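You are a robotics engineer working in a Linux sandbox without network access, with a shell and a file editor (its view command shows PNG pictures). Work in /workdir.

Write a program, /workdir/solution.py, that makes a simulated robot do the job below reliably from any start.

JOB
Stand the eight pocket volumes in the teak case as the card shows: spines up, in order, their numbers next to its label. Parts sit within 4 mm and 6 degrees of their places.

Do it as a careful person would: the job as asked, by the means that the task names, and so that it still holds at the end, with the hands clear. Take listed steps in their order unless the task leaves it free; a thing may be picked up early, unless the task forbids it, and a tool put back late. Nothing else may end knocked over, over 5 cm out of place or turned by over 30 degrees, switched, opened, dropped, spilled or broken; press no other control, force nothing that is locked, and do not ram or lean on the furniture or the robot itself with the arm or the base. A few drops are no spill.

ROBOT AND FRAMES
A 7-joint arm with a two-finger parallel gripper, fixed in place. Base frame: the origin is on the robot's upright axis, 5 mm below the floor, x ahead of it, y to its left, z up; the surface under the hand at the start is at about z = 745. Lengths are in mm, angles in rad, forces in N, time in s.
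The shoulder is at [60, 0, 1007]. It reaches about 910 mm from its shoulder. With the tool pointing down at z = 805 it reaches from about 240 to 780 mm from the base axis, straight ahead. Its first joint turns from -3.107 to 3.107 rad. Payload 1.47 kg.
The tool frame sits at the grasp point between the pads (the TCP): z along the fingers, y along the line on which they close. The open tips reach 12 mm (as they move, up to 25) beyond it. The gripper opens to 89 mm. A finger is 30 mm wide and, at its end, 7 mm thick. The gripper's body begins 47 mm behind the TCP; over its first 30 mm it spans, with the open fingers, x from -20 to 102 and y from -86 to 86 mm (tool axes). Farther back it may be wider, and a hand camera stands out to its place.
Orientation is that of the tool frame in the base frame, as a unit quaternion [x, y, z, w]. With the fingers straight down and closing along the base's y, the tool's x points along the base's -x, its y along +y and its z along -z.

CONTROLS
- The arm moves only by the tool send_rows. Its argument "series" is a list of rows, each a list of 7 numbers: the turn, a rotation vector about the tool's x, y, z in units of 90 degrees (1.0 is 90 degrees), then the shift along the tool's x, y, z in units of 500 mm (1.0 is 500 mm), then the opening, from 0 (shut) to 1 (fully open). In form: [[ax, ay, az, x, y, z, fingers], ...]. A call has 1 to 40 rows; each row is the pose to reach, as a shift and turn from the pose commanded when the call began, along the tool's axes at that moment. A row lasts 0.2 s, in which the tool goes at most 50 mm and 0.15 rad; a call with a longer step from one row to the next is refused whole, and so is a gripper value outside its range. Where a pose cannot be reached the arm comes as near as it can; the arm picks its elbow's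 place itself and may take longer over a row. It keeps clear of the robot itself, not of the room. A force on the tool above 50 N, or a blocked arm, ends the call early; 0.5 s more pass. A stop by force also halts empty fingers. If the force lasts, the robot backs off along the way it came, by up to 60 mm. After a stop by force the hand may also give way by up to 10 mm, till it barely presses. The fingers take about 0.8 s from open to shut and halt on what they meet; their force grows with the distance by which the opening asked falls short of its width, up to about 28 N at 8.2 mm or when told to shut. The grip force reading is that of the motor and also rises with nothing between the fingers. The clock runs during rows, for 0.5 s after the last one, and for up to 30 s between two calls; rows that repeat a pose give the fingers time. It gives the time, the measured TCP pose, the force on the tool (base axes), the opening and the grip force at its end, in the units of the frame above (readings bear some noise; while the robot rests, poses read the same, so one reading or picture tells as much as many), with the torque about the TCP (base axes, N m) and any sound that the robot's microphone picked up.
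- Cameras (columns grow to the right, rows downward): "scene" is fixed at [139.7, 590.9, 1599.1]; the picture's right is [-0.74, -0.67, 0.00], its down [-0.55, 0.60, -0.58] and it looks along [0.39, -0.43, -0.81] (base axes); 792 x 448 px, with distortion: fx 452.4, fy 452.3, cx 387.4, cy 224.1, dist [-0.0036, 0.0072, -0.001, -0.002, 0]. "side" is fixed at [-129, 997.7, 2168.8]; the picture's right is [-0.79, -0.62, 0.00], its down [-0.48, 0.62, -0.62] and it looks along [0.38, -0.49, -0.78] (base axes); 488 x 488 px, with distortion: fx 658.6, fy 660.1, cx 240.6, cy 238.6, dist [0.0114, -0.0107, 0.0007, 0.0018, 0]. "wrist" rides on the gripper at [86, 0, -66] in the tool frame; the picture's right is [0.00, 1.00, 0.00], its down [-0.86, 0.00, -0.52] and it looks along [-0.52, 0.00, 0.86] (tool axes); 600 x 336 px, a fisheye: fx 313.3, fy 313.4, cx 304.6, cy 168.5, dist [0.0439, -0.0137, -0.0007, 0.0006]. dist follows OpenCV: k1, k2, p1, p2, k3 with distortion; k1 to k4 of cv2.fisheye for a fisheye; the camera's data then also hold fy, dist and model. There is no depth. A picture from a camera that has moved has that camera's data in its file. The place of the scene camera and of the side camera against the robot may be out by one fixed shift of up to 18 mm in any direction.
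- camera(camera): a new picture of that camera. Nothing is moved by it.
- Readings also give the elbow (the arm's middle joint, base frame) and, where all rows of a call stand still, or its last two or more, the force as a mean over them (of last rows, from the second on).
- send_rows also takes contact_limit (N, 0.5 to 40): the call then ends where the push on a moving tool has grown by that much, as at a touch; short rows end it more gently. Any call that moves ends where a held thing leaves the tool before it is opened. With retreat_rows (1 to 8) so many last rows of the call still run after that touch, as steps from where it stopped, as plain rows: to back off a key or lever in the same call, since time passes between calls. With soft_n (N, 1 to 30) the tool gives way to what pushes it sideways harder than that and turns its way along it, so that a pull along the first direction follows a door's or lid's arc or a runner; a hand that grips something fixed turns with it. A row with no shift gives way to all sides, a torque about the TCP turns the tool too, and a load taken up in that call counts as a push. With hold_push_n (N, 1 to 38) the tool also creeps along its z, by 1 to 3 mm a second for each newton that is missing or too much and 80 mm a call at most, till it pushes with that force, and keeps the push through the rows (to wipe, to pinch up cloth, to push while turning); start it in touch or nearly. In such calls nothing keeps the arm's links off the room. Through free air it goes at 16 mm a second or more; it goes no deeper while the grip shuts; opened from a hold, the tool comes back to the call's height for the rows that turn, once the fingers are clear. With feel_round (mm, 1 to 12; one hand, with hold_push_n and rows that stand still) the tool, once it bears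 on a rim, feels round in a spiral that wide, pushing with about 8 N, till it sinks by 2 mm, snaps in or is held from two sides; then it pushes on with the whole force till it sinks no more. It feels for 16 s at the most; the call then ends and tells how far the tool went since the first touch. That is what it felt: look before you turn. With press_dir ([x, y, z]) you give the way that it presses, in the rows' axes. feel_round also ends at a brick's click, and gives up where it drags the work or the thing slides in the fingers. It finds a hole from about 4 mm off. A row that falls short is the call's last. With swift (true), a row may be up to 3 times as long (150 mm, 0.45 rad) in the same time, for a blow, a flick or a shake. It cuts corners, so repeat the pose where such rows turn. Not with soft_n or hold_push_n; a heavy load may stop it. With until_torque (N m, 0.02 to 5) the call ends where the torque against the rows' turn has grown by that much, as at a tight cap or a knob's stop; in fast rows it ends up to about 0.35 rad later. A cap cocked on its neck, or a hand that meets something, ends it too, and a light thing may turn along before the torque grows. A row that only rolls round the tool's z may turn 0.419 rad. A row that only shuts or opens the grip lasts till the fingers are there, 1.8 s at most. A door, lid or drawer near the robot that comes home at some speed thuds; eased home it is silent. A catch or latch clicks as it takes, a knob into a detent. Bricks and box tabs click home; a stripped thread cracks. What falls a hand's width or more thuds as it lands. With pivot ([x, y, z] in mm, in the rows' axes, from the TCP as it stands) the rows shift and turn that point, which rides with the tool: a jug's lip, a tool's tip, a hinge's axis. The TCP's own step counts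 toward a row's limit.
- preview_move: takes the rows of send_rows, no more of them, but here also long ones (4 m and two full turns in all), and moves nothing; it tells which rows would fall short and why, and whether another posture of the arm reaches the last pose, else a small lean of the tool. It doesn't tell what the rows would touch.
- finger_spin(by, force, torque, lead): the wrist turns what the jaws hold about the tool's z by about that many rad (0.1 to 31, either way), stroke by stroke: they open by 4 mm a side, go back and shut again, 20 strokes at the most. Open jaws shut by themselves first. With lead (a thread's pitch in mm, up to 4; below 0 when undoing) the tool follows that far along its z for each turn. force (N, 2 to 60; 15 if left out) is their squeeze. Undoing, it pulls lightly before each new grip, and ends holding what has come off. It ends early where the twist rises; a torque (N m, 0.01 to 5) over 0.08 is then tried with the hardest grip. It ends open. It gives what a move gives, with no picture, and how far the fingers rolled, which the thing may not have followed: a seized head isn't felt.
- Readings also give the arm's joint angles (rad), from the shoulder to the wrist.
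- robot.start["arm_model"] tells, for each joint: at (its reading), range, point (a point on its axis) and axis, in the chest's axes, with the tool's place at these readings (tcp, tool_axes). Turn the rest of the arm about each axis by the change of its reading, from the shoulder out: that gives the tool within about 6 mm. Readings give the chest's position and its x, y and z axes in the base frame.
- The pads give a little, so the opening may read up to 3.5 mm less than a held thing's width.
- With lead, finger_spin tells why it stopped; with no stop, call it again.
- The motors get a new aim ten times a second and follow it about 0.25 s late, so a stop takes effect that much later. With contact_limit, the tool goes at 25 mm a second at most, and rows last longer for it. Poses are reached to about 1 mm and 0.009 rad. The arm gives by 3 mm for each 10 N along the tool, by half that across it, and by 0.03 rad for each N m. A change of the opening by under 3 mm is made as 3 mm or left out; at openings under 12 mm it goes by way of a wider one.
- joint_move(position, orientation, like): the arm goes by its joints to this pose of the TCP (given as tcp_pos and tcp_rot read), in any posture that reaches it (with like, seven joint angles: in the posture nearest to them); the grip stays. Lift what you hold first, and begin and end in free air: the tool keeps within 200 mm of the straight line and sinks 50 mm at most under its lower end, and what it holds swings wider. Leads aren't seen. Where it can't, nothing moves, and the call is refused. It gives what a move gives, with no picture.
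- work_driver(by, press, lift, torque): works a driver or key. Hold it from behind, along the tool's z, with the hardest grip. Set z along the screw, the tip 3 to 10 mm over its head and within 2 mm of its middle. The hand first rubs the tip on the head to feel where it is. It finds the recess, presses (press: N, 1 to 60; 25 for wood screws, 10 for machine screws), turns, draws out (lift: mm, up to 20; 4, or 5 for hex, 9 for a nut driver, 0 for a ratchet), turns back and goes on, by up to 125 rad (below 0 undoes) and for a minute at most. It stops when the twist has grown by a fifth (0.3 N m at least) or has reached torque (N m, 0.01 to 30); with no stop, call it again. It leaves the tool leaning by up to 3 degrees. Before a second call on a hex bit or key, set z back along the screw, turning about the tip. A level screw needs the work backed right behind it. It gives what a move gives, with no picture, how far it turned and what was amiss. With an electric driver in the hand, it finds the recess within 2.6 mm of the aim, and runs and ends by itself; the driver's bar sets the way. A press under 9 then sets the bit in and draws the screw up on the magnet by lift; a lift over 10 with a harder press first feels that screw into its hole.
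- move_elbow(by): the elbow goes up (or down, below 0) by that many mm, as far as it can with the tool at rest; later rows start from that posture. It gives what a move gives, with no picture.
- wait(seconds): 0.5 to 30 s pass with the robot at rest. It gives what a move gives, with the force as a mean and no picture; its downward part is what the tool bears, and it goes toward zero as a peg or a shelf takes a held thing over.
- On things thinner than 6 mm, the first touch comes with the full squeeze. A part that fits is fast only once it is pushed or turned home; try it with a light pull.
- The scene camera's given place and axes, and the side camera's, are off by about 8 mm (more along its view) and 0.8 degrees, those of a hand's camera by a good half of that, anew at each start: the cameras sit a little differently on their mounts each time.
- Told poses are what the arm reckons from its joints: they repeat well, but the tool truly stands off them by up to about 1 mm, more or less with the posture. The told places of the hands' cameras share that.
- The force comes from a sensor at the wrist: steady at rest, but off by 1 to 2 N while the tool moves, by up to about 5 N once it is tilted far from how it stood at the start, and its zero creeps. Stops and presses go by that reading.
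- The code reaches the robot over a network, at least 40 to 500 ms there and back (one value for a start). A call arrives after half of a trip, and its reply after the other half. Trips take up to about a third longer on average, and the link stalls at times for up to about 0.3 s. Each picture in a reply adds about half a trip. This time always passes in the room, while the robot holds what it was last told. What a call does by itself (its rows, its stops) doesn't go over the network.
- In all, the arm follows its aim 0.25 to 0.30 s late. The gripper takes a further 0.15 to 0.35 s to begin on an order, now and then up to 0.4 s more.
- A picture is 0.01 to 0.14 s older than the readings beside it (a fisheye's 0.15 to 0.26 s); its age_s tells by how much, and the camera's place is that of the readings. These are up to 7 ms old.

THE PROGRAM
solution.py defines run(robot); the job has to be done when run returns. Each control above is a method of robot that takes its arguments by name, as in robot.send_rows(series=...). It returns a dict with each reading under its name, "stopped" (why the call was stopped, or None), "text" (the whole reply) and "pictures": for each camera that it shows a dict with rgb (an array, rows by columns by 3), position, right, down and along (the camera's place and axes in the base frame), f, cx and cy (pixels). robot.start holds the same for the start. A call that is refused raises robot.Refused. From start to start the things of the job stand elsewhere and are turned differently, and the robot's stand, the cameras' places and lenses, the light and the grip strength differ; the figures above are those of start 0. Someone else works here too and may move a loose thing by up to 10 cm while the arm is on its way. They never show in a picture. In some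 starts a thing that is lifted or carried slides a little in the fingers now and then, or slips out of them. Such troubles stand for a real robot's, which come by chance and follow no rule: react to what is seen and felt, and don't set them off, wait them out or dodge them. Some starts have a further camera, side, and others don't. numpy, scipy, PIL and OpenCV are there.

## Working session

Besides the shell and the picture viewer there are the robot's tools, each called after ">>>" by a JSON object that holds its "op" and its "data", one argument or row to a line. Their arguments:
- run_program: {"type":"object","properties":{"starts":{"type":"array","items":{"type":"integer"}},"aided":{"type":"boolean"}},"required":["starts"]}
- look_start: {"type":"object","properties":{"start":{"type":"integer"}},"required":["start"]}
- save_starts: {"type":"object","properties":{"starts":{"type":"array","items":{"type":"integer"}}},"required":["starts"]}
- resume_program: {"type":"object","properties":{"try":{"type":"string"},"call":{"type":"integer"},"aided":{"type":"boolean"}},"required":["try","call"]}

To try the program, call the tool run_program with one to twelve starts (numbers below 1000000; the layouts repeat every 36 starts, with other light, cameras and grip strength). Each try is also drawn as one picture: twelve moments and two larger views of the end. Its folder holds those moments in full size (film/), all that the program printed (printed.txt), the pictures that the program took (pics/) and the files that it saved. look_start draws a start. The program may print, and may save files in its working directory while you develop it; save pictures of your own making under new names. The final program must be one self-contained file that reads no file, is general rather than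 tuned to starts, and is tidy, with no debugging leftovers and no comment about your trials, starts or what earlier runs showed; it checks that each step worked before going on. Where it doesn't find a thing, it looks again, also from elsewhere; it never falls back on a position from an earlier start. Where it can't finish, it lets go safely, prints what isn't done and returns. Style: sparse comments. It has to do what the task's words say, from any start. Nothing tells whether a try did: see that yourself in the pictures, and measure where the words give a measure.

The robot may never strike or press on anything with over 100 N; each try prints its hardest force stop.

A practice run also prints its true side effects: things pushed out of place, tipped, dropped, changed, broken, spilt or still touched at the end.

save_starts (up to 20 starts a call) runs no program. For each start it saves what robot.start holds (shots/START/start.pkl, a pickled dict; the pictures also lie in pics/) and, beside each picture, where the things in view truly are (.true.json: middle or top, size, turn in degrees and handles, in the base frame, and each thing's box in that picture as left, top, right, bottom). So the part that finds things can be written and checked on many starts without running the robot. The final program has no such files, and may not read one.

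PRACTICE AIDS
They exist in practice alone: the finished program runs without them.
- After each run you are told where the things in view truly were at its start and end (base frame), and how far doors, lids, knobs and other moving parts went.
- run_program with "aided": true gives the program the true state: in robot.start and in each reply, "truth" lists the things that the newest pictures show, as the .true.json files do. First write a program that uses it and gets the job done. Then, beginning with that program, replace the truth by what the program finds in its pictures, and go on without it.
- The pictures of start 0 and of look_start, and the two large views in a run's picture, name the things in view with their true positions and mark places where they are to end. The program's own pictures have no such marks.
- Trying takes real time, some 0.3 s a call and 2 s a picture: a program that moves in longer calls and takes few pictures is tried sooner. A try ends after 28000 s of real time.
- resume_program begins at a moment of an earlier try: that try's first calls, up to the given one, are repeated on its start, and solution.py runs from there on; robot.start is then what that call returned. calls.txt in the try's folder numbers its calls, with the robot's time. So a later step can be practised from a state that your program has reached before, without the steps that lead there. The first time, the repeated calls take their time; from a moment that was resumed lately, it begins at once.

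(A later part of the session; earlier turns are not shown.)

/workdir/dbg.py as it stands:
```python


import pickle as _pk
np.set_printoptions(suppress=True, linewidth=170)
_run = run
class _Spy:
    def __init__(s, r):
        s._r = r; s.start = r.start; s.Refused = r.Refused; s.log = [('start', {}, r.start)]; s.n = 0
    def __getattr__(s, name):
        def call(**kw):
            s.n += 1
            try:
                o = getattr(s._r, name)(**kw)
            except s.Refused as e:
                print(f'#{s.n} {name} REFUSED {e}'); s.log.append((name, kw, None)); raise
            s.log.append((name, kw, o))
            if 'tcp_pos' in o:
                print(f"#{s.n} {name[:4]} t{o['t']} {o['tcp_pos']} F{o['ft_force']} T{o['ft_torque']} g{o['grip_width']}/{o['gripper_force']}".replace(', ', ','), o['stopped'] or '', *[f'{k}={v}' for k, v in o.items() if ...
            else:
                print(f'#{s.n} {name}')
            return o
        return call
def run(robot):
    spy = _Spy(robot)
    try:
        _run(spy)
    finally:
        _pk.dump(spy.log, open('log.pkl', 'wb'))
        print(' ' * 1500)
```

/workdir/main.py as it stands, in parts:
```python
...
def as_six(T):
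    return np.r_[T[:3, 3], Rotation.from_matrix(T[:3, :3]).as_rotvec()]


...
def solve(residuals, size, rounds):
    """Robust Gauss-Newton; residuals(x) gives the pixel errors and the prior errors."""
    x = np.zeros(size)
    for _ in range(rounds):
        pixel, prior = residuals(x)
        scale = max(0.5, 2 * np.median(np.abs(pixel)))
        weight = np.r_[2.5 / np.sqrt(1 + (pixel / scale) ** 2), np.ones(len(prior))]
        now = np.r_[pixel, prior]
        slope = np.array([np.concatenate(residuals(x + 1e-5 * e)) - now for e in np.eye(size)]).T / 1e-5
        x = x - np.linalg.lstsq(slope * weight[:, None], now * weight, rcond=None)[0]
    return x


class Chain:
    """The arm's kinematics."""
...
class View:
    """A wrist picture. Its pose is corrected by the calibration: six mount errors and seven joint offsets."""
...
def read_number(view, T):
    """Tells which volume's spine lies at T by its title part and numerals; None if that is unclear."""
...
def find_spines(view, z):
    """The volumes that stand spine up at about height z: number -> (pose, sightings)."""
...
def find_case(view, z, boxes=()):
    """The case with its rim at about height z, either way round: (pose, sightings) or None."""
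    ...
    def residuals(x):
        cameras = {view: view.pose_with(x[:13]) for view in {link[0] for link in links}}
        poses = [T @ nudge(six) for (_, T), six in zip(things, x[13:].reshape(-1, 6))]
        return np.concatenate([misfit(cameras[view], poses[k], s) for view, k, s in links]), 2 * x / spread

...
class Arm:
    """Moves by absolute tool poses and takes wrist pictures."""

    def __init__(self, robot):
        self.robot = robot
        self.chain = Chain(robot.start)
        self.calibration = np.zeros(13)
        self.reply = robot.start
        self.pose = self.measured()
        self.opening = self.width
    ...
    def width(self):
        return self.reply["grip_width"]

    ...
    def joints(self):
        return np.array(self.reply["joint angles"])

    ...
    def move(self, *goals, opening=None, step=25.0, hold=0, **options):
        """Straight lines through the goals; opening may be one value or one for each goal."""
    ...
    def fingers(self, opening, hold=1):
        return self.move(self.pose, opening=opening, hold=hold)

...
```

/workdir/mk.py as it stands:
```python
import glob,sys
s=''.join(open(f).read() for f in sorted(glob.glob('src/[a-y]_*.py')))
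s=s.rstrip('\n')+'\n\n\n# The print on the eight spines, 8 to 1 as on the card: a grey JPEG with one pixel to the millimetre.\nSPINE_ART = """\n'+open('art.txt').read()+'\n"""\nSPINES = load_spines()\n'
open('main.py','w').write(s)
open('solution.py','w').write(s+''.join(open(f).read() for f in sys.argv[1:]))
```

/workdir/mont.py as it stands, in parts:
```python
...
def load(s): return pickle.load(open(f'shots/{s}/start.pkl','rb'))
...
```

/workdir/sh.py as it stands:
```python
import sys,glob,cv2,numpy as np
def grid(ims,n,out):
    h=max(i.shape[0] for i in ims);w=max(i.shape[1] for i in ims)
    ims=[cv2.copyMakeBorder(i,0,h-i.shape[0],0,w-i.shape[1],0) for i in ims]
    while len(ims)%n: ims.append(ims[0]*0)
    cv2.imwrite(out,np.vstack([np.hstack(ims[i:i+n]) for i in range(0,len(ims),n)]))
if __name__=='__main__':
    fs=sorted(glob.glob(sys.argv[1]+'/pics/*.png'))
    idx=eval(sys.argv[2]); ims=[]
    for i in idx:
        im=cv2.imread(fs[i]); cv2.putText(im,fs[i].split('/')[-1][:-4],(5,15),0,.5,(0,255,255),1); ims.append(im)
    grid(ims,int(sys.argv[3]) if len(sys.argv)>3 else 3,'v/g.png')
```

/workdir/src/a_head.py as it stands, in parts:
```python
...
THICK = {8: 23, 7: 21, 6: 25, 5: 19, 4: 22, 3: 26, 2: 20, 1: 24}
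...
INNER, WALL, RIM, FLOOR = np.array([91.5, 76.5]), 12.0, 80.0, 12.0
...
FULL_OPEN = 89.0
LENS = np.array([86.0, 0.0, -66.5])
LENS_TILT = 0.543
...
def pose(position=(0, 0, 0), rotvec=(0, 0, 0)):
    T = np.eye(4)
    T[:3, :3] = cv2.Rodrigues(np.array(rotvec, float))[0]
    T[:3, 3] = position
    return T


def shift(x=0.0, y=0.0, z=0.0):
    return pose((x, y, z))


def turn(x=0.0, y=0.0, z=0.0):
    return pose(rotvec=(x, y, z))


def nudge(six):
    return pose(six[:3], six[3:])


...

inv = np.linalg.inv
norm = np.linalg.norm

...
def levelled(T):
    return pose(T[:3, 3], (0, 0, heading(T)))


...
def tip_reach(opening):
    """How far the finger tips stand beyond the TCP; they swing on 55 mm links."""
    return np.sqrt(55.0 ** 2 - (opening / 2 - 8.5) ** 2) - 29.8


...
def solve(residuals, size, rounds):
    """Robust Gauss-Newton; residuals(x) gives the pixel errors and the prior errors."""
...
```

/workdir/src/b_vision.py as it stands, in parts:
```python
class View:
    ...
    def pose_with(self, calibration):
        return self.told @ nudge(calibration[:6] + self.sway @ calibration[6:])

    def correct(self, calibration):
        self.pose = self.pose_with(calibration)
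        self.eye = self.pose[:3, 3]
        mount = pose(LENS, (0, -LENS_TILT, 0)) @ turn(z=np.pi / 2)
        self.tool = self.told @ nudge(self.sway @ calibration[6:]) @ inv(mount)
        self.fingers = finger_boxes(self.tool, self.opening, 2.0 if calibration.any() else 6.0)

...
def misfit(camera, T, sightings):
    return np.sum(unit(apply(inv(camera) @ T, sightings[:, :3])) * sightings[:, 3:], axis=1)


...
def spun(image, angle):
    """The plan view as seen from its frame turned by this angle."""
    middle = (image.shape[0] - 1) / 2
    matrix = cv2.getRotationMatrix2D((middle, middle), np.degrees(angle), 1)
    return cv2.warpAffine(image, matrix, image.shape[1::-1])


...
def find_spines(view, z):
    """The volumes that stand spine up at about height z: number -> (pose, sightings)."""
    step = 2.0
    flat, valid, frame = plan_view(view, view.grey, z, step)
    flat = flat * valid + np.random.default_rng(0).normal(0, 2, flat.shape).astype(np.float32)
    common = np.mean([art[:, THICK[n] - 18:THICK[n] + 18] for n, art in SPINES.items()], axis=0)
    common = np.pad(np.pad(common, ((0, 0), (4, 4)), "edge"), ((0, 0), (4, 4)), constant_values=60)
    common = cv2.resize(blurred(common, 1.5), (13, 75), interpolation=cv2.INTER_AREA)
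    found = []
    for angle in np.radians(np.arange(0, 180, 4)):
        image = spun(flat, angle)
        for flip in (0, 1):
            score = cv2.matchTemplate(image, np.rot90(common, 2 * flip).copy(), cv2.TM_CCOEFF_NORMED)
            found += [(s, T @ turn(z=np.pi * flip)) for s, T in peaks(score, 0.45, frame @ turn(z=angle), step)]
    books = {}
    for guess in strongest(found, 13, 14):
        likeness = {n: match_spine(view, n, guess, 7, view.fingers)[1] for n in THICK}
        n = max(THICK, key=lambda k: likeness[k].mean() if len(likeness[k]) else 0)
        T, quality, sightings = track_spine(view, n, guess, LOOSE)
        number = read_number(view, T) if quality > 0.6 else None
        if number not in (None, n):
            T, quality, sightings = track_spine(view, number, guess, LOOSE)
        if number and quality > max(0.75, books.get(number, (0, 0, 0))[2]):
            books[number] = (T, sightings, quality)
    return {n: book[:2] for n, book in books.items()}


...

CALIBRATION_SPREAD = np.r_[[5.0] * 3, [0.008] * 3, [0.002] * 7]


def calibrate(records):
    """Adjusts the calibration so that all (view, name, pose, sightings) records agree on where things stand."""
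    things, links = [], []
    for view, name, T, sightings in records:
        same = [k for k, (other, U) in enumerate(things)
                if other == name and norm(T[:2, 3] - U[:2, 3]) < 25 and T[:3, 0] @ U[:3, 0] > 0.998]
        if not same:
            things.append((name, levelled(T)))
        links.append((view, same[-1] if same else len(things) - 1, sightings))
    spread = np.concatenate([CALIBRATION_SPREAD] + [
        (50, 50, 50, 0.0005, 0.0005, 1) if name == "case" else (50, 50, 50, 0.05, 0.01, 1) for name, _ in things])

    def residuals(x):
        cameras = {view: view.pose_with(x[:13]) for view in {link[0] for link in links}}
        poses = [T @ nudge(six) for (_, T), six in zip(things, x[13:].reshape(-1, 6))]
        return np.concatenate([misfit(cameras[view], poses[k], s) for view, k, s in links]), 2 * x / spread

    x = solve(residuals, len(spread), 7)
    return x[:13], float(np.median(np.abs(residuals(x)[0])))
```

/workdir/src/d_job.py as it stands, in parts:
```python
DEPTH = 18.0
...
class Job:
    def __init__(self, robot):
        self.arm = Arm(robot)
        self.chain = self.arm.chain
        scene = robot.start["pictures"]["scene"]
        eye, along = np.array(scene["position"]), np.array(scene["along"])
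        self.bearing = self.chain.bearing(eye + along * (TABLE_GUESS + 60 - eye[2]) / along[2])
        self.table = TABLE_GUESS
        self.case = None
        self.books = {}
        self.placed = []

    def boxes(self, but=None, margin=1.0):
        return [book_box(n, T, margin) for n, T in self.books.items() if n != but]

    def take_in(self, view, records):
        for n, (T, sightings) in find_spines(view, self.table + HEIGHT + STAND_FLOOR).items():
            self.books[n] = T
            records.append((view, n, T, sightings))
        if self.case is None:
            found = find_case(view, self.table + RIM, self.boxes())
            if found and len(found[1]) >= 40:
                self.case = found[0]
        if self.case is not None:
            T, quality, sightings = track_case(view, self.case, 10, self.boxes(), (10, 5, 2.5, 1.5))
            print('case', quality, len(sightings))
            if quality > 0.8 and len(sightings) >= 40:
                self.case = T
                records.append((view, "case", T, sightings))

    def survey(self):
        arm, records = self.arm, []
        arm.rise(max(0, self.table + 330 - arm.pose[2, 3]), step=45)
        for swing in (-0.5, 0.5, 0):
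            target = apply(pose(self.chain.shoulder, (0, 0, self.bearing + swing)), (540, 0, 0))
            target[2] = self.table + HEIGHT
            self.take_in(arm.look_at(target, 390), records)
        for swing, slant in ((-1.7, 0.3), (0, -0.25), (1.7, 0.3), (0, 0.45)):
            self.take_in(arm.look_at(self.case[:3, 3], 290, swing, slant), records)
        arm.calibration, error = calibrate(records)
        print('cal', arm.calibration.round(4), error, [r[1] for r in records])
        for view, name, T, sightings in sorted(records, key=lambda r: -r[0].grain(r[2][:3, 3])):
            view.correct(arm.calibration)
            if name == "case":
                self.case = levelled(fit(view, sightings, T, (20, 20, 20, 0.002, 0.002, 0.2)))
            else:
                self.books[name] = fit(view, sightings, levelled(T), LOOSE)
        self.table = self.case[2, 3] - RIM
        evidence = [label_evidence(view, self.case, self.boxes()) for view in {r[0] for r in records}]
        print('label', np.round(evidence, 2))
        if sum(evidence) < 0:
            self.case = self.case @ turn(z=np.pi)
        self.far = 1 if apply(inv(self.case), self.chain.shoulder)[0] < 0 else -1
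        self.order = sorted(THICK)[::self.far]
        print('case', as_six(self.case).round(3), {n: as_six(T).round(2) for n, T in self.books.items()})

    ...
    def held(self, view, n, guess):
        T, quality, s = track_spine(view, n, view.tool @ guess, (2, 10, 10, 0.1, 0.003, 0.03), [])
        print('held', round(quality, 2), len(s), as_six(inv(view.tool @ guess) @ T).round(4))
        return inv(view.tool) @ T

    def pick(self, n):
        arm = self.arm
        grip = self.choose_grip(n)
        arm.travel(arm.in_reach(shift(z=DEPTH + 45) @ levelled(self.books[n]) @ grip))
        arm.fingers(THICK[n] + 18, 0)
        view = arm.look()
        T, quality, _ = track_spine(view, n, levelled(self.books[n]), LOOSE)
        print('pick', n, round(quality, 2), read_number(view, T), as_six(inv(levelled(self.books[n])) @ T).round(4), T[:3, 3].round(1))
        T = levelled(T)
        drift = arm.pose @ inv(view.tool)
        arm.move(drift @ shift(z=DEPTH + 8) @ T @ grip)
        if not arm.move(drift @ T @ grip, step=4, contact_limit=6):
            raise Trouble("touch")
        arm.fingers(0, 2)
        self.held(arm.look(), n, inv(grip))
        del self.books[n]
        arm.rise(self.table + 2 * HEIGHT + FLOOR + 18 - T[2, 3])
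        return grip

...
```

```bash
cd /workdir; cut -c1-260 runs/005_start0/printed.txt | grep -v camera | grep -v '^ *$'
```

```text
#1 send t1.1 [422.0,-19.6,1071.9] F[-0.1,0.0,0.0] T[0.01,-0.02,0.0] g88.8/0.1 
#2 join t4.8 [555.6,-75.5,1133.5] F[-0.1,-0.4,0.0] T[0.02,-0.02,0.04] g88.8/0.0 
#4 join t9.6 [391.3,375.0,1133.9] F[0.1,-0.1,-0.2] T[0.02,0.0,0.01] g88.8/0.0 
#6 join t14.1 [530.0,172.0,1132.9] F[0.1,0.1,0.0] T[-0.02,0.0,0.0] g88.8/0.1 
case 1.0 60
#8 join t19.4 [468.9,137.3,1012.4] F[0.2,0.2,0.1] T[-0.02,0.02,0.01] g88.8/0.0 
case 0.8382352941176471 57
#10 join t24.7 [390.2,124.7,993.9] F[0.0,0.0,0.0] T[0.0,-0.01,0.01] g88.8/0.1 
case 1.0 66
#12 join t29.1 [456.4,168.6,1015.5] F[0.1,0.1,0.0] T[0.0,0.01,0.01] g88.8/0.1 
case 0.6724137931034483 41
#14 join t33.7 [507.7,169.6,1010.0] F[0.2,-0.1,-0.1] T[0.02,0.01,0.0] g88.8/0.2 
case 1.0 60
cal [ 2.8619 -0.9875 -4.4095  0.0004  0.0027 -0.0047 -0.      0.0001  0.0009  0.0045 -0.0003  0.007  -0.0003] 0.08489233376461414 ['case', 6, 'case', 2, 7, 5, 1, 8, 'case', 7, 2, 5, 1, 3, 'case']
label [0. 0. 0. 0.]
case [461.696 148.157 823.277   0.      0.      0.329] {6: array([380.15, 283.75, 859.03,   0.01,  -0.  ,  -1.51]), 2: array([588.54, -72.39, 858.05,   0.01,   0.01,   1.65]), 7: array([365.84, 402.84, 859.05,   0.  ,   0.  ,   1.66]), 5: array([583.85, -18.72
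#16 join t38.1 [370.3,349.7,928.6] F[0.3,-0.1,0.0] T[0.02,0.03,0.01] g88.8/0.1 
#17 send t39.5 [370.6,349.2,928.8] F[0.2,-0.1,-0.2] T[0.03,0.02,0.01] g42.5/0.0  mean force=[0.13, -0.08, -0.06]
pick 1 0.97 1 [ 2.3302  2.0764 -1.0692 -0.0007 -0.      0.003 ] [372.5 347.  857.7]
#19 send t41.1 [375.2,349.3,893.0] F[0.2,-0.2,0.0] T[0.04,0.01,0.01] g42.5/0.1 
#20 send t43.1 [375.7,349.5,867.1] F[0.0,0.1,0.0] T[0.0,-0.01,0.01] g42.5/0.1 
#21 send t45.0 [375.7,348.6,867.3] F[0.1,-2.6,0.4] T[-0.19,-0.04,0.04] g24.4/28.2  mean force=[0.18, -1.45, 0.3]
held 0.93 22 [-5.9222 -0.4362  0.2685  0.0027 -0.      0.0005]
#23 send t47.1 [375.6,349.0,988.5] F[0.2,0.1,-2.8] T[0.01,0.01,0.0] g24.1/27.5 
#24 join t50.5 [523.0,184.5,985.9] F[0.2,0.1,-2.7] T[0.01,0.03,0.0] g24.1/28.3 
held 0.92 22 [-5.921  -0.5028  0.0391 -0.0002 -0.     -0.0019]
case 0.84 36 [ 1.1682 -1.7414  0.0733  0.      0.     -0.0042]
book in case [-10.5674  16.8465 118.1982  -0.002    0.0118  -0.0016]
#26 send t52.3 [539.0,172.2,942.2] F[0.1,-0.2,-2.5] T[0.05,0.01,0.0] g24.1/28.1 
held 0.91 22 [-5.9448 -0.507   0.0237 -0.0003 -0.     -0.0021]
case 0.67 36 [ 0.5562 -0.2339  0.5183  0.      0.     -0.0006]
book in case [ 0.0234  0.2075 74.4531  0.0029  0.0048  0.007 ]
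#28 send t54.0 [538.9,172.4,941.8] F[0.2,-0.1,-2.9] T[0.03,0.03,0.0] g24.1/27.6 
#29 send t55.5 [539.0,171.9,936.6] F[0.0,-0.3,-2.0] T[0.08,0.08,0.02] g24.1/27.6 stopped in row 4: the force on the tool changed by as much as was asked; the commanded pose now lies on the row's line, as far along as the tool got stopped in row 4=the force on 
Traceback (most recent call last):
  File "solution.py", line 865, in run
    _run(spy)
    ~~~~^^^^^
  File "solution.py", line 765, in run
    job.place(n, job.pick(n))
    ~~~~~~~~~^^^^^^^^^^^^^^^^
  File "solution.py", line 743, in place
    raise Trouble("touch")
<run_path>.Trouble: touch
```

```bash
cd /workdir; cat > off.py <<'E'
import pickle,glob
from main import *
from sh import grid as mosaic
np.set_printoptions(precision=4,suppress=True,linewidth=170)
def rundir(r): return glob.glob(f'runs/{r:03d}_*')[0]
def views(r,cal=None):
    log=pickle.load(open(rundir(r)+'/log.pkl','rb')); C=Chain(log[0][2]); V={}
    for i,(name,kw,o) in enumerate(log):
        if o is None: continue
        if 'tcp_pos' in o: last=o
        if 'wrist' in o['pictures']:
            V[i]=View(o['pictures']['wrist'],C,last['joint angles'],last['grip_width'],np.zeros(13) if cal is None else cal); V[i].truth=o.get('truth')
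    return V,log
def show(V,ids,n=3):
    ims=[]
    for i in ids:
        im=V[i].rgb.astype(np.uint8)[:,:,::-1].copy(); cv2.putText(im,str(i),(5,18),0,.6,(0,255,255),2); ims.append(im)
    mosaic(ims,n,'v/g.png')
E
cat > t5.py <<'E'
from off import *
V,log=views(5); show(V,[3,5,7,9,13,15,18,25,27])
for i in (3,5,7,9,11,13,15):
    print(i,{n:as_six(x[0])[[0,1,2,5]].round(2).tolist() for n,x in find_spines(V[i],855).items()}); c=find_case(V[i],822)
    if c: print('   ',as_six(c[0]),len(c[1]))
E
python3 t5.py
```

```text
3 {}
    [479.2341 128.254  821.8248   0.       0.       0.324 ] 28
5 {}
7 {}
    [464.58   153.9817 821.2883   0.       0.       0.324 ] 60
9 {6: [388.02, 289.4, 857.44, -1.51]}
    [473.8264 142.1597 821.7269   0.       0.       0.3227] 59
11 {2: [588.82, -68.64, 858.8, 1.64], 7: [369.15, 407.37, 859.93, 1.65], 5: [584.89, -15.33, 858.62, -1.5], 1: [373.27, 353.71, 859.39, -1.49], 8: [593.71, -123.84, 857.11, -1.49]}
    [464.0994 152.488  823.8021   0.       0.       0.3236] 66
13 {}
    [454.3583 140.2638 821.0685   0.       0.       0.3229] 54
15 {7: [367.61, 407.74, 857.01, 1.65], 2: [587.65, -69.41, 857.01, 1.64], 5: [583.31, -15.69, 857.11, -1.5], 1: [373.22, 352.66, 858.54, -1.5], 3: [363.8, 460.59, 857.62, -1.5]}
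    [462.5693 152.2692 821.061    0.       0.       0.3227] 60
```

View /workdir/v/g.png

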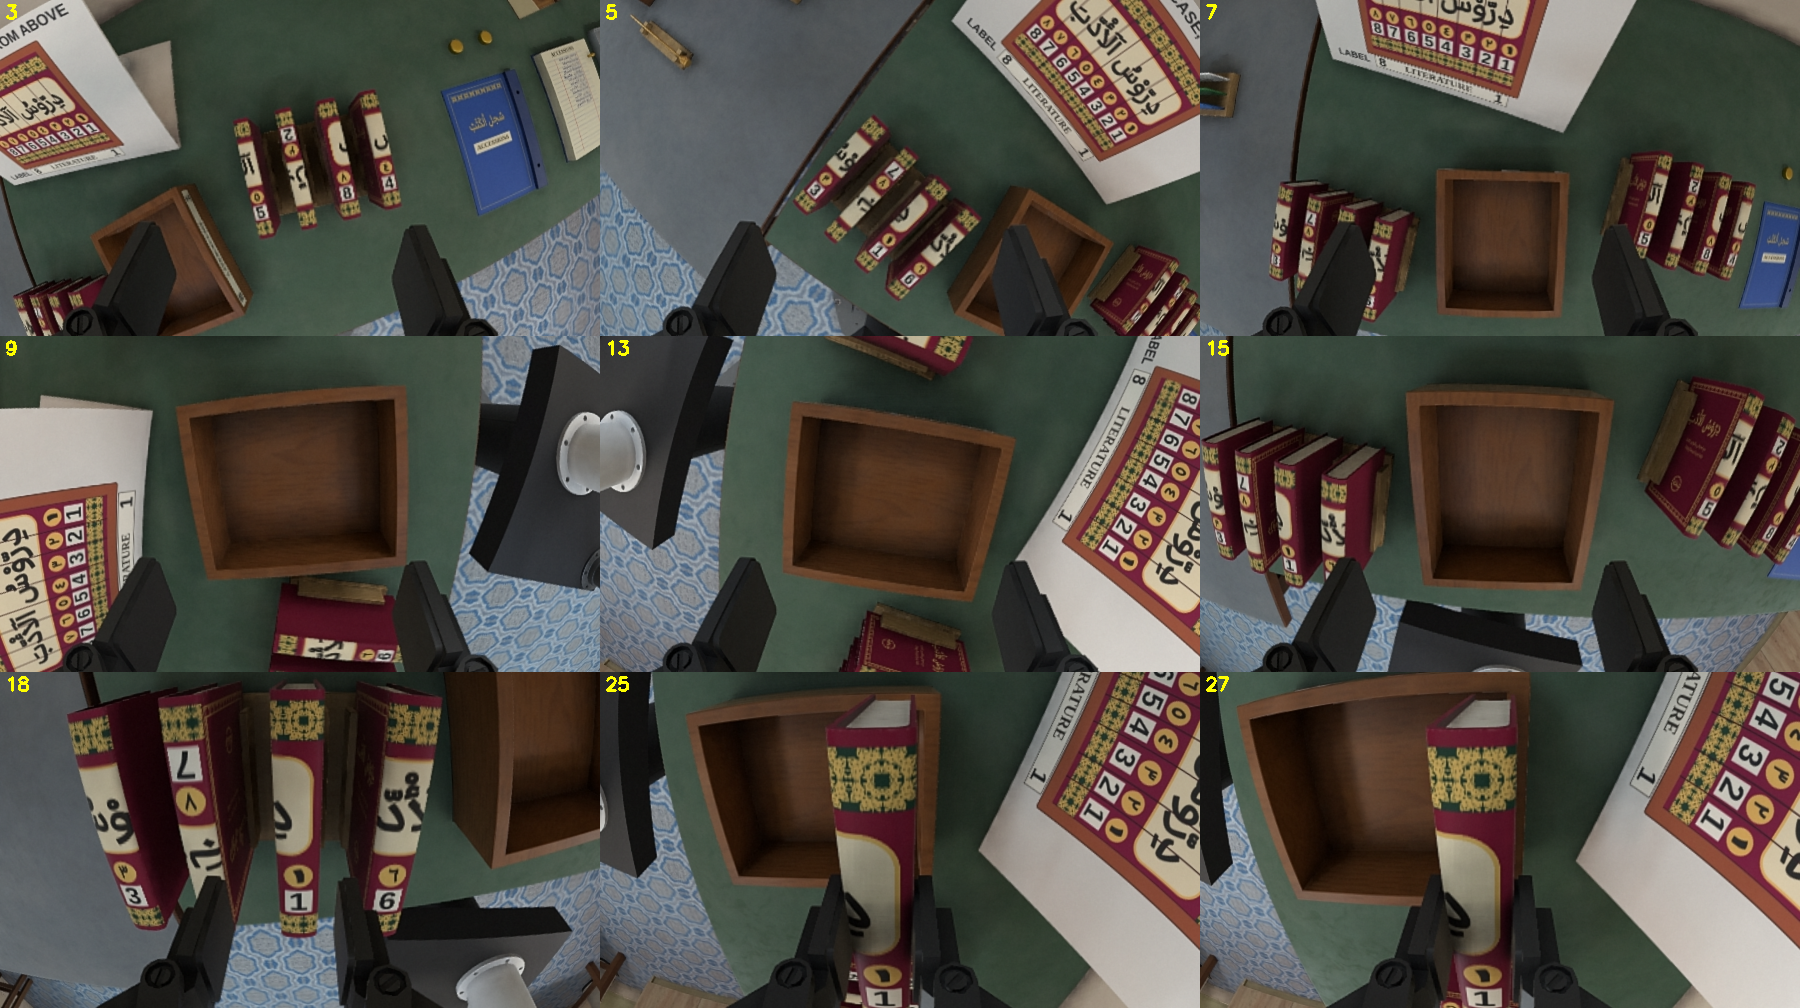

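```bash
cd /workdir; python3 - <<'E'
s=open('src/a_head.py').read()
s=s.replace("""    for _ in range(rounds):
        pixel, prior = residuals(x)
        scale = max(0.5, 2 * np.median(np.abs(pixel)))""","""    for k in range(rounds):
        pixel, prior = residuals(x)
        scale = max(0.5, 2 * np.percentile(np.abs(pixel), max(50, 100 - 20 * k)))""")
open('src/a_head.py','w').write(s)
E
python3 mk.py; cat > t5.py <<'E'
from off import *
import main
V,log=views(5)
o=main.strongest
def st(f,a,c):
    r=o(f,a,c); print('cand',len(f),[round(max(s for s,T in f if T is U),2) for U in r]); return r
main.strongest=st
t=main.track_spine
def ts(*a,**k):
    r=t(*a,**k); print(a[1],as_six(a[2]).round(2),as_six(r[0]).round(2),round(r[1],2),len(r[2]),read_number(a[0],r[0])); return r
main.track_spine=ts
find_spines(V[3],855)
E
python3 t5.py
```

```text
cand 267 [np.float32(1.0), np.float32(1.0), np.float32(1.0), np.float32(1.0), np.float32(1.0), np.float32(1.0), np.float32(1.0), np.float32(1.0), np.float32(1.0), np.float32(1.0), np.float32(1.0), np.float32(1.0), np.float32(1.0), np.float32(1.0)]
4 [858.48 474.41 855.    -0.    -0.    -2.72] [858.48 474.41 855.    -0.    -0.    -2.72] 0.0 0 None
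8 [  2.24 -29.25 855.     0.     0.     0.63] [  2.24 -29.25 855.     0.     0.     0.63] 0.0 0 None
8 [ 430.64 -650.44  855.      0.      0.      2.02] [ 430.64 -650.44  855.      0.      0.      2.02] 0.0 0 None
8 [ 38.77  94.18 855.     0.     0.    -0.98] [ 38.77  94.18 855.     0.     0.    -0.98] 0.0 0 None
8 [ 44.47  64.26 855.     0.     0.    -0.98] [ 44.47  64.26 855.     0.     0.    -0.98] 0.0 0 None
8 [ 36.65  75.87 855.     0.     0.    -0.98] [ 36.65  75.87 855.     0.     0.    -0.98] 0.0 0 None
8 [ 13.89  77.41 855.     0.     0.    -0.98] [ 13.89  77.41 855.     0.     0.    -0.98] 0.0 0 None
8 [ 15.09  61.33 855.     0.     0.    -0.98] [ 15.09  61.33 855.     0.     0.    -0.98] 0.0 0 None
8 [ 651.22 -675.93  855.      0.      0.     -0.77] [ 651.22 -675.93  855.      0.      0.     -0.77] 0.0 0 None
8 [ 42.86 -26.06 855.     0.     0.     2.44] [ 42.86 -26.06 855.     0.     0.     2.44] 0.0 0 None
8 [ 40.24 -44.74 855.     0.     0.     2.44] [ 40.24 -44.74 855.     0.     0.     2.44] 0.0 0 None
8 [ 24.62 -44.69 855.     0.     0.     2.44] [ 24.62 -44.69 855.     0.     0.     2.44] 0.0 0 None
1 [ 679.62 -637.81  855.      0.      0.     -0.63] [ 679.62 -637.81  855.      0.      0.     -0.63] 0.0 2 None
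8 [400.12 426.34 855.     0.     0.     1.4 ] [400.12 426.34 855.     0.     0.     1.4 ] 0.0 0 None
```

```bash
cd /workdir; cat > ed.py <<'E'
def ed(f,*pairs):
    s=open(f).read()
    for a,b in zip(pairs[::2],pairs[1::2]):
        assert s.count(a)==1,(s.count(a),a)
        s=s.replace(a,b)
    open(f,'w').write(s)
E
python3 - <<'E'
from ed import ed
ed('src/a_head.py',"LENS = np.array([86.0, 0.0, -66.5])","LENS = np.array([86.15, 0.0, -66.55])",
"inv = np.linalg.inv\n","MOUNT = pose(LENS, (0, -LENS_TILT, 0)) @ turn(z=np.pi / 2)\ninv = np.linalg.inv\n")
ed('src/b_vision.py',"""        mount = pose(LENS, (0, -LENS_TILT, 0)) @ turn(z=np.pi / 2)
""","","inv(mount)","inv(MOUNT)",
"flat = flat * valid + np.random.default_rng(0).normal(0, 2, flat.shape).astype(np.float32)","dither = np.random.default_rng(0).normal(0, 8, flat.shape).astype(np.float32)",
"image = spun(flat, angle)\n","image = spun(flat * valid, angle) + dither\n")
s=open('src/b_vision.py').read()
s=s[:s.index('CALIBRATION_SPREAD =')]+'''CALIBRATION_SPREAD = np.r_[[5.0] * 3, [0.008] * 3, [0.002] * 7]
FREEDOM = {"case": (50, 50, 50, 0.0005, 0.0005, 1), "held": (0.1, 50, 50, 0.1, 0.002, 0.001)}


def calibrate(records):
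    """Adjusts the calibration so that all (view, name, pose, sightings) records agree on where things stand.

    The pose of a "held" volume is in the tool's frame.
    """
    things, links = [], []
    for view, name, T, sightings in records:
        same = [k for k, (other, U) in enumerate(things)
                if other == name != "held" and norm(T[:2, 3] - U[:2, 3]) < 35 and T[:3, 0] @ U[:3, 0] > 0.999]
        if not same:
            things.append((name, T if name == "held" else levelled(T)))
        links.append((view, same[-1] if same else len(things) - 1, sightings))
    spread = np.concatenate([CALIBRATION_SPREAD] + [FREEDOM.get(name, (50, 50, 50, 0.05, 0.01, 1)) for name, _ in things])

    def residuals(x):
        cameras = {view: view.pose_with(x[:13]) for view in {link[0] for link in links}}
        poses = [T @ nudge(six) for (_, T), six in zip(things, x[13:].reshape(-1, 6))]
        return np.concatenate([misfit(MOUNT @ nudge(x[:6]) if things[k][0] == "held" else cameras[view], poses[k], s)
                               for view, k, s in links]), 2 * x / spread

    x = solve(residuals, len(spread), 7)
    return x[:13], float(np.percentile(np.abs(residuals(x)[0]), 90))

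'''
open('src/b_vision.py','w').write(s)
ed('src/d_job.py',"    def take_in(self, view, records):\n","    def take_in(self, view, records):\n        self.views.append(view)\n",
"        self.placed = []\n","        self.placed = []\n        self.views = []\n        self.records = []\n",
"arm, records = self.arm, []","arm, records = self.arm, self.records",
"for view in {r[0] for r in records}]","for view in self.views]",
"""        if self.case is None:
            found = find_case(view, self.table + RIM, self.boxes())
            if found and len(found[1]) >= 40:
                self.case = found[0]
""","""        found = find_case(view, self.table + RIM, self.boxes())
        if found and len(found[1]) >= 40:
            flip = self.case is not None and found[0][:3, 0] @ self.case[:3, 0] < 0
            self.case = found[0] @ turn(z=np.pi * flip)
""","(10, 5, 2.5, 1.5))","(5, 2.5, 1.5))",
"        return inv(view.tool) @ T\n","""        if not self.placed and not any(r[1] == "held" for r in self.records):
            self.records.append((view, "held", guess, s))
            self.arm.calibration, e = calibrate(self.records)
            print('cal', self.arm.calibration.round(4), e)
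        return inv(view.tool) @ T
""",
"""        arm.move(drift @ shift(z=DEPTH + 8) @ T @ grip)
""","""        arm.move(drift @ shift(z=DEPTH + 8) @ T @ grip)
        if not self.placed:
            arm.fingers(0)
            for dz in (3, 1, 0, -1, -2, -3, -4, -5, 8):
                print('dz', dz); arm.move(drift @ shift(z=DEPTH + dz + tip_reach(0) - tip_reach(THICK[n])) @ T @ grip, hold=3)
            arm.fingers(THICK[n] + 18)
""")
ed('dbg.py',"""o['stopped'] or '', *[f'{k}={v}' for k, v in o.items() if k not in s.start and k != "joints allow a turn about the tool's z of"])""",
"""(o['stopped'] or '')[:90], *[f'{k}={v}' for k, v in o.items() if k not in s.start and not k.startswith(('joints allow', 'stopped', 'mean'))])""",
"F{o['ft_force']}","F{[round(x, 1) for x in o.get('mean force', o['ft_force'])]}",
"    finally:\n","    except Exception:\n        import traceback; print('CRASH', traceback.format_exc()[-700:])\n    finally:\n")
E
python3 mk.py dbg.py
```

```text
(no output)
```

>>> {"op": "run_program", "data": {
  "starts": [0],
  "aided": true
}}

```text
start 0: the program ran to its end; ended at 263 s after 166 calls; force stops 0; side effects: vs vol7 is still touched; picture: runs/006_start0/film.png
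truly, at the start (base frame, mm): teak book case middle [465.0, 142.0, 785.0], turned 19.0 degrees; pocket volume middle [364.0, 451.0, 807.0], turned -85.0 degrees; pocket volume middle [369.0, 398.0, 807.0], turned 95.0 degrees; pocket volume middle [373.0, 344.0, 807.0], turned -85.0 degrees; pocket volume middle [378.0, 290.0, 807.0], turned -85.0 degrees; pocket volume middle [587.0, -25.0, 807.0], turned -85.0 degrees; pocket volume middle [591.0, -79.0, 807.0], turned 95.0 degrees; pocket volume middle [595.0, -133.0, 807.0], turned -85.0 degrees; pocket volume middle [600.0, -187.0, 807.0], turned -85.0 degrees; sorting stand middle [593.0, -106.0, 764.0], turned -85.0 degrees
truly, at the end (base frame, mm): teak book case middle [465.0, 142.0, 785.0], turned 19.0 degrees; pocket volume middle [497.0, 153.0, 809.0], turned 20.0 degrees; pocket volume middle [401.0, 126.0, 876.0], turned 19.0 degrees; pocket volume middle [539.0, 168.0, 809.0], turned 19.0 degrees; pocket volume middle [434.0, 131.0, 809.0], turned 19.0 degrees; pocket volume middle [455.0, 139.0, 809.0], turned 19.0 degrees; pocket volume middle [593.0, -79.0, 807.0], turned 95.0 degrees; pocket volume middle [595.0, -133.0, 807.0], turned -85.0 degrees; pocket volume middle [600.0, -187.0, 807.0], turned -85.0 degrees; sorting stand middle [371.0, 371.0, 764.0], turned -85.0 degrees; sorting stand middle [593.0, -106.0, 764.0], turned -85.0 degrees; picture card middle [744.0, 319.0, 878.0], turned -89.0 degrees
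0.0058 -0.      0.0033]
case 0.0 16 [ 0.5373  1.2412 -0.0842  0.      0.     -0.0026]
book in case [  0.8298 -15.1353 122.0422   0.0061   0.0006   0.0091]
#163 send t260.3 [401.8,119.7,938.4] F[0.0,-0.3,-2.5] T[0.05,-0.01,0.0] g20.7/27.6 
#164 camera
held 0.81 20 [ 0.2181  0.6471  0.7451  0.0061 -0.      0.0029]
case 0.0 13 [-0.1166  4.3811 -0.1791  0.      0.     -0.0011]
book in case [-0.9851 -5.6538 73.839   0.0065  0.0011  0.0008]
#165 send t261.9 [400.6,126.2,938.7] F[0.0,-0.3,-2.7] T[0.05,-0.02,0.0] g20.7/27.6 
#166 send t263.1 [400.8,126.0,935.7] F[0.0,-0.4,-2.6] T[0.08,0.01,0.01] g20.7/27.5 stopped in row 3: the force on the tool changed by as much as was asked; the commanded pos
CRASH Traceback (most recent call last):
  File "solution.py", line 881, in run
    _run(spy)
    ~~~~^^^^^
  File "solution.py", line 781, in run
    job.place(n, job.pick(n))
    ~~~~~~~~~^^^^^^^^^^^^^^^^
  File "solution.py", line 759, in place
    raise Trouble("touch")
<run_path>.Trouble: touch
```

```bash
cd /workdir; cut -c1-160 runs/006_start0/printed.txt | grep -v camera | grep -v '^ *$' | sed -n '15,100p'
```

```text
label [0.73 0.25 0.   0.   0.   0.   0.  ]
case [463.988 142.126 824.32    0.      0.      0.328] {2: array([590.58, -78.56, 859.79,   0.01,   0.01,   1.64]), 8: array([ 594.64, -132.48,  859.82,    0.  
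#16 join t45.8 [373.5,342.3,930.2] F[0.1,0.0,0.0] T[0.01,0.0,0.0] g88.8/0.1 
#17 send t48.0 [372.7,343.2,929.9] F[0.1,-0.1,0.0] T[0.03,0.02,0.0] g42.5/0.0 
pick 1 0.97 1 [-0.1386 -0.1359 -0.3834 -0.0004 -0.      0.002 ] [372.4 343.3 859.6]
#19 send t49.6 [372.3,343.6,893.3] F[0.2,0.3,0.4] T[-0.02,0.02,0.0] g42.5/0.2 
#20 send t51.2 [372.4,342.9,892.4] F[0.1,-0.1,-0.0] T[0.03,0.01,0.01] g0.0/17.7 
dz 3
#21 send t52.6 [372.5,343.3,887.3] F[0.2,-0.1,-0.1] T[0.03,0.03,0.01] g0.0/18.1 
dz 1
#22 send t54.1 [372.3,343.3,885.7] F[0.2,-0.1,0.0] T[-0.01,0.02,0.01] g0.0/18.1 
dz 0
#23 send t55.5 [372.8,343.0,884.6] F[0.1,-0.1,0.1] T[0.03,0.02,0.02] g0.0/18.3 
dz -1
#24 send t56.9 [372.3,343.1,883.7] F[0.1,-0.1,0.1] T[0.04,0.02,0.01] g0.0/17.9 
dz -2
#25 send t58.3 [372.5,343.2,882.6] F[0.1,-0.1,0.0] T[0.03,-0.01,0.01] g0.0/17.7 
dz -3
#26 send t59.7 [372.7,343.5,882.3] F[0.5,0.2,1.5] T[0.05,0.04,0.0] g0.0/21.9 
dz -4
#27 send t61.1 [372.8,343.5,882.3] F[-0.2,-0.7,4.6] T[0.01,0.11,0.0] g0.0/22.0 
dz -5
#28 send t62.5 [372.8,343.6,882.2] F[-0.8,-1.3,6.5] T[0.01,0.15,0.0] g0.0/21.5 
dz 8
#29 send t64.0 [372.8,343.6,892.3] F[0.1,-0.2,0.1] T[0.05,0.01,0.0] g0.0/17.3 
#30 send t65.6 [372.8,343.6,892.3] F[0.1,-0.2,-0.0] T[0.03,0.01,0.0] g41.4/0.0 
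#31 send t67.6 [372.8,343.5,866.6] F[0.2,-0.4,0.0] T[0.07,0.03,0.01] g41.4/0.0 
#32 send t69.4 [372.9,343.6,866.7] F[0.2,-0.1,-0.0] T[0.0,0.0,0.0] g24.1/27.9 
held 0.95 24 [ 0.748  -0.0256  0.3998  0.0009 -0.      0.0001]
cal [ 8.1655  0.8997 -2.0776 -0.0081  0.0045 -0.0049  0.0001  0.0005 -0.0011 -0.0002 -0.0001  0.0004 -0.0005] 0.22522112360257296
#34 send t71.9 [372.5,343.3,987.0] F[0.2,-0.1,-2.9] T[0.02,0.03,0.01] g24.1/27.6 
#35 join t75.2 [524.7,178.8,987.4] F[0.1,-0.2,-3.0] T[0.04,0.02,0.0] g24.1/28.0 
held 0.93 26 [-0.1041 -0.3376 -5.2682 -0.0056 -0.     -0.0015]
case 1.0 36 [-0.1115 -0.655  -0.1819  0.      0.     -0.0006]
book in case [ -0.368   14.6678 115.6594  -0.0072   0.0015  -0.0036]
#37 send t77.1 [530.0,164.4,945.5] F[0.1,-0.3,-2.6] T[0.05,0.01,0.01] g24.1/28.0 
held 0.93 26 [-0.1079 -0.3223 -5.245  -0.0053 -0.     -0.0016]
case 0.96 45 [ 0.1155 -0.1211  0.212   0.      0.     -0.0008]
book in case [-0.3207  0.0028 73.8924 -0.0049 -0.0002  0.0045]
#39 send t78.8 [530.5,165.4,945.8] F[0.0,-0.2,-2.9] T[0.03,-0.01,0.01] g24.1/28.0 
#40 send t83.2 [530.6,164.8,874.5] F[0.3,-1.3,1.3] T[0.16,0.15,0.03] g24.1/27.8 
#41 send t85.0 [538.5,168.3,874.3] F[-2.2,-1.0,3.1] T[-0.32,0.1,-0.16] g24.1/27.5 
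#42 send t86.3 [539.8,168.7,874.1] F[-2.0,-0.6,2.8] T[-0.11,0.13,-0.14] g24.1/27.8 
#43 send t87.5 [540.3,168.7,874.0] F[-1.5,-0.6,2.7] T[-0.04,0.14,-0.03] g24.1/27.9 
#44 send t88.7 [539.5,168.4,873.9] F[-0.6,0.4,2.2] T[-0.05,-0.02,-0.04] g24.1/28.8 
#45 send t90.5 [539.2,168.4,874.1] F[0.0,-0.1,-0.4] T[0.05,0.02,0.0] g27.8/0.1 
#46 send t91.8 [539.7,168.9,933.4] F[0.0,-0.1,0.1] T[0.03,-0.01,0.01] g27.8/0.0 
  placed 1 0.98 [-1.53   0.719  2.283  0.004 -0.    -0.002]
#48 join t94.8 [590.6,-79.4,929.6] F[0.0,-0.1,-0.1] T[0.02,0.0,0.0] g27.8/0.1 
#49 send t96.0 [590.6,-79.2,929.6] F[0.1,-0.1,-0.2] T[0.04,0.0,0.0] g37.7/0.0 
pick 2 0.93 2 [-0.2498  0.227  -0.3859  0.0051  0.      0.0079] [590.4 -78.8 859.4]
#51 send t97.6 [590.9,-78.1,893.8] F[0.0,-0.2,0.0] T[0.03,0.0,0.0] g37.7/0.1 
#52 send t99.6 [590.6,-77.9,866.8] F[0.1,-0.1,-0.2] T[0.03,0.01,0.01] g37.7/0.0 
#53 send t101.4 [590.6,-77.8,867.0] F[0.1,-0.2,-0.0] T[0.06,-0.01,0.0] g20.0/27.8 
held 0.88 21 [ 0.3171 -0.0673  0.0269  0.0028  0.     -0.    ]
#55 send t103.3 [589.9,-78.1,954.8] F[0.0,-0.1,-0.2] T[0.03,-0.01,0.0] g0.0/22.9 stopped in row 4: the held thing left the tool; the commanded pose is now the m
#56 join t106.1 [513.8,143.1,987.4] F[0.2,-0.2,-0.1] T[0.03,0.02,0.0] g0.0/23.1 
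held 0.0 0 [ 0. -0.  0.  0. -0. -0.]
case 1.0 42 [-0.1151  0.5311  0.0437  0.      0.      0.0021]
book in case [ -0.1457 -16.2673 120.6899  -0.0009   0.0006  -0.0001]
#58 send t107.9 [508.8,158.1,940.2] F[-0.4,-0.2,-0.3] T[0.04,-0.06,0.01] g0.0/22.9 
held 0.0 0 [-0. -0.  0.  0. -0. -0.]
case 1.0 36 [-0.0534  0.3949 -0.2655  0.      0.     -0.0015]
book in case [-0.0176  0.0793 74.3592 -0.0009  0.0006  0.0016]
#60 send t109.5 [508.8,158.1,940.1] F[0.3,-0.2,-0.3] T[0.03,0.04,0.01] g0.0/22.8 
#61 send t113.0 [509.0,157.9,886.1] F[0.0,-0.2,-0.1] T[0.03,-0.02,0.01] g0.0/22.4 
#62 send t114.8 [517.9,160.6,886.7] F[0.0,-0.2,-0.1] T[0.04,-0.01,0.0] g0.0/22.2 
#63 send t116.0 [518.7,161.5,886.5] F[-0.0,-0.2,-0.1] T[0.04,0.0,0.01] g0.0/23.0 
#64 send t117.2 [519.3,162.3,886.4] F[-0.0,-0.3,-0.1] T[0.05,-0.01,0.01] g0.0/23.0 
#65 send t118.4 [518.2,161.2,886.7] F[-0.0,-0.3,-0.2] T[0.05,0.0,0.01] g0.0/22.5 
#66 send t120.2 [518.2,161.3,886.7] F[-0.0,-0.3,-0.2] T[0.06,-0.02,0.0] g24.1/0.0 
#67 send t121.5 [518.2,161.2,947.0] F[-0.3,-0.3,0.2] T[0.05,-0.05,0.01] g24.1/0.0 
  placed 1 0.99 [-0.363  0.281  2.213  0.006 -0.    -0.002]
#69 join t123.6 [361.7,452.0,929.4] F[-0.7,0.1,-0.4] T[0.01,-0.06,0.02] g24.1/0.2 
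#70 send t125.0 [363.3,451.2,930.0] F[-0.1,-0.3,-0.1] T[0.04,-0.02,0.0] g44.0/0.0 
pick 3 0.94 3 [-0.1883  0.0761 -0.003  -0.0024 -0.      0.    ] [363.5 451.2 859.6]
#72 send t126.6 [363.0,451.6,892.6] F[-0.2,-0.5,-0.2] T[0.09,-0.04,0.01] g44.0/0.0 
#73 send t128.6 [363.1,451.6,866.9] F[0.0,-0.4,0.0] T[0.07,-0.01,0.01] g44.0/0.1 
#74 send t130.2 [363.1,451.5,867.0] F[-0.0,-0.4,-0.1] T[0.07,0.01,-0.04] g25.9/28.4 
held 0.91 23 [-0.0845  0.2601  0.0329  0.002   0.     -0.0046]
#76 send t132.4 [363.6,451.7,986.8] F[0.1,-0.4,-3.9] T[0.06,0.01,0.0] g25.9/27.5 
#77 join t135.9 [482.1,164.1,987.2] F[-0.1,-0.3,-3.3] T[0.05,-0.02,0.01] g25.9/28.3 
held 0.91 23 [-0.1348  0.2445  0.0291  0.0032  0.     -0.0048]
case 1.0 21 [ 0.0326 -0.9569 -0.2694  0.      0.      0.0002]
book in case [ -0.4248  15.9613 120.9992   0.0044   0.0026  -0.0067]
#79 send t137.8 [487.6,149.0,940.0] F[-0.1,-0.4,-3.2] T[0.07,-0.01,0.01] g25.9/27.7 
```

```bash
cd /workdir; cut -c1-150 runs/006_start0/printed.txt | grep -v camera | grep -v '^ *$' | sed -n '101,$p' | grep -E '^(held|pick|  placed|case)|stopped|^#(8[3-7]|12[5-9]|14[6-9]|150) ' ; python3 -c "
from off import *
V,log=views(6); print(log[55][2]['text']); show(V,[141,153,164])"
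```

```text
held 0.91 23 [-0.137   0.2527  0.0345  0.0033  0.     -0.0047]
case 1.0 24 [-0.2245 -0.0339 -0.2249  0.      0.      0.0016]
#83 send t144.7 [496.4,152.3,886.3] F[-0.1,-0.3,-3.2] T[0.06,-0.03,0.0] g25.9/27.6 
#84 send t145.9 [497.0,152.9,886.3] F[-0.1,-0.3,-3.2] T[0.06,-0.01,0.0] g25.9/27.6 
#85 send t147.1 [498.7,152.9,886.1] F[-0.1,-0.3,-3.1] T[0.02,-0.03,0.0] g25.9/27.5 
#86 send t148.3 [497.0,152.9,886.3] F[-0.1,-0.2,-3.1] T[0.05,-0.03,0.0] g25.9/27.9 
#87 send t149.9 [496.9,153.0,886.2] F[0.0,-0.2,-1.1] T[0.02,0.02,0.0] g29.6/0.1 
  placed 1 0.99 [-1.1    0.586  3.364  0.007 -0.    -0.003]
  placed 3 0.98 [ 0.034 -0.39   2.929  0.001  0.     0.018]
pick 4 0.91 4 [ 0.2891 -0.1661 -0.5736 -0.0019  0.     -0.0018] [ 598.9 -186.6  859.7]
held 0.82 17 [-0.12   -0.547   0.5794 -0.0042 -0.     -0.0009]
#97 send t164.0 [599.0,-186.1,960.0] F[0.1,-0.2,-0.5] T[0.04,0.02,0.01] g0.0/23.0 stopped in row 4: the held thing left the tool; the commanded pose i
held 0.0 2 [ 0. -0.  0. -0. -0.  0.]
case 1.0 21 [-0.0051  0.4536 -0.0627  0.      0.      0.0011]
held 0.0 0 [-0.  0.  0.  0.  0.  0.]
case 1.0 22 [-0.368  -0.2227  0.0525  0.      0.     -0.0014]
  placed 1 0.99 [-0.634  0.345  2.836  0.004 -0.    -0.003]
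  placed 3 0.98 [ 0.438 -0.418  2.819  0.008  0.     0.018]
pick 5 0.97 5 [-0.0024 -0.233  -0.0298 -0.0041 -0.      0.0002] [585.8 -25.  859.6]
held 0.93 21 [-0.2936 -0.3806  0.411  -0.0036  0.      0.0009]
held 0.91 21 [-0.2559 -0.3911 -4.2684 -0.0045 -0.     -0.0017]
case 1.0 21 [ 0.5254  0.1946 -0.0932  0.      0.      0.0023]
held 0.91 21 [-0.2593 -0.3986 -4.2798 -0.0046 -0.     -0.0017]
case 1.0 23 [-0.2965 -0.2085 -0.1532  0.      0.     -0.0019]
#125 send t204.9 [453.8,138.9,890.1] F[-0.1,-0.3,-2.4] T[0.04,0.0,0.01] g18.9/27.9 
#126 send t206.1 [454.4,139.7,889.5] F[-0.0,-0.3,-2.3] T[0.05,0.0,0.0] g18.9/28.2 
#127 send t207.4 [455.8,139.5,889.9] F[-0.1,-0.3,-2.3] T[0.06,-0.03,0.0] g18.9/27.8 
#128 send t208.6 [454.5,139.3,889.8] F[-0.1,-0.3,-2.4] T[0.08,-0.03,0.0] g18.9/28.4 
#129 send t210.0 [454.6,139.3,890.2] F[-0.0,-0.3,-0.8] T[0.06,-0.01,0.0] g22.6/0.0 
  placed 1 0.99 [-1.134  0.287  3.4    0.003 -0.    -0.004]
  placed 3 0.99 [-0.089 -0.456  3.389  0.004  0.     0.018]
  placed 5 0.98 [-0.764  0.055  3.256 -0.    -0.     0.002]
pick 6 0.98 6 [-1.589  -0.4488 -1.4409 -0.0016 -0.      0.0187] [376.9 290.1 859.7]
held 0.94 23 [-0.1419  0.032  -0.2141 -0.0005  0.      0.0004]
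held 0.92 23 [-0.1882  0.0018 -0.2358 -0.001  -0.     -0.002 ]
case 1.0 10 [0.2699 0.1509 0.0004 0.     0.     0.0003]
held 0.92 23 [-0.1911 -0.0058 -0.2449 -0.0012 -0.     -0.002 ]
case 1.0 21 [-0.2061 -0.299  -0.1576  0.      0.      0.0002]
#146 send t235.8 [432.7,130.9,885.4] F[-0.1,-0.5,-2.7] T[0.06,-0.03,0.0] g24.8/27.9 
#147 send t237.0 [433.2,131.5,885.5] F[-0.5,-0.6,-3.0] T[0.04,0.04,-0.04] g24.8/28.0 
#148 send t238.2 [434.4,131.3,885.5] F[-0.9,-0.6,-3.0] T[0.08,0.04,0.0] g24.8/28.3 
#149 send t239.4 [433.0,131.4,885.8] F[-0.1,-0.5,-3.1] T[0.07,-0.01,0.0] g24.8/28.3 
#150 send t241.0 [433.0,131.4,885.7] F[-0.1,-0.5,-0.8] T[0.1,-0.02,0.0] g28.5/0.1 
  placed 1 0.99 [-0.872  0.534  3.498  0.002 -0.    -0.004]
  placed 3 0.99 [ 0.194 -0.252  3.422  0.003  0.     0.018]
  placed 5 0.99 [0.72  0.175 3.489 0.002 0.    0.005]
  placed 6 0.98 [-0.256 -0.168  3.507  0.002  0.     0.007]
pick 7 0.93 7 [ 0.3765  0.0417 -0.3829  0.0042 -0.     -0.001 ] [368.1 397.4 859.7]
held 0.84 20 [ 0.2534  0.6826  0.7064  0.0066 -0.      0.005 ]
held 0.81 20 [ 0.223   0.6407  0.7498  0.0058 -0.      0.0033]
case 0.0 16 [ 0.5373  1.2412 -0.0842  0.      0.     -0.0026]
held 0.81 20 [ 0.2181  0.6471  0.7451  0.0061 -0.      0.0029]
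case 0.0 13 [-0.1166  4.3811 -0.1791  0.      0.     -0.0011]
#166 send t263.1 [400.8,126.0,935.7] F[0.0,-0.4,-2.6] T[0.08,0.01,0.01] g20.7/27.5 stopped in row 3: the force on the tool changed by as much as was a
t: 103.3
tcp_pos: [589.9, -78.1, 954.8]
tcp_rot: [0.999, 0.04, 0.001, 0.002]
ft_force: [0.0, -0.1, -0.2]
ft_torque: [0.03, -0.01, 0.0]
grip_width: 0.0
gripper_force: 22.9
joint angles: [-0.133, 0.225, -0.014, 1.796, 0.0, 1.119, -0.227]
elbow: [176.1, -16.0, 1281.1]
joints allow a turn about the tool's z of: [3.316, -2.793]
chest position: [0.1, 0.0, 1007.0]
chest axes: [[1.0, 0.0, -0.0001], [0.0, 1.0, 0.0], [0.0001, 0.0, 1.0]]
stopped in row 4: the held thing left the tool; the commanded pose is now the measured oneTraceback (most recent call last):
  File "<string>", line 3, in <module>
    V,log=views(6); print(log[55][2]['text']); show(V,[141,153,164])
                                               ~~~~^^^^^^^^^^^^^^^^^
  File "/workdir/off.py", line 17, in show
    im=V[i].rgb.astype(np.uint8)[:,:,::-1].copy(); cv2.putText(im,str(i),(5,18),0,.6,(0,255,255),2); ims.append(im)
       ~^^^
KeyError: 153
```

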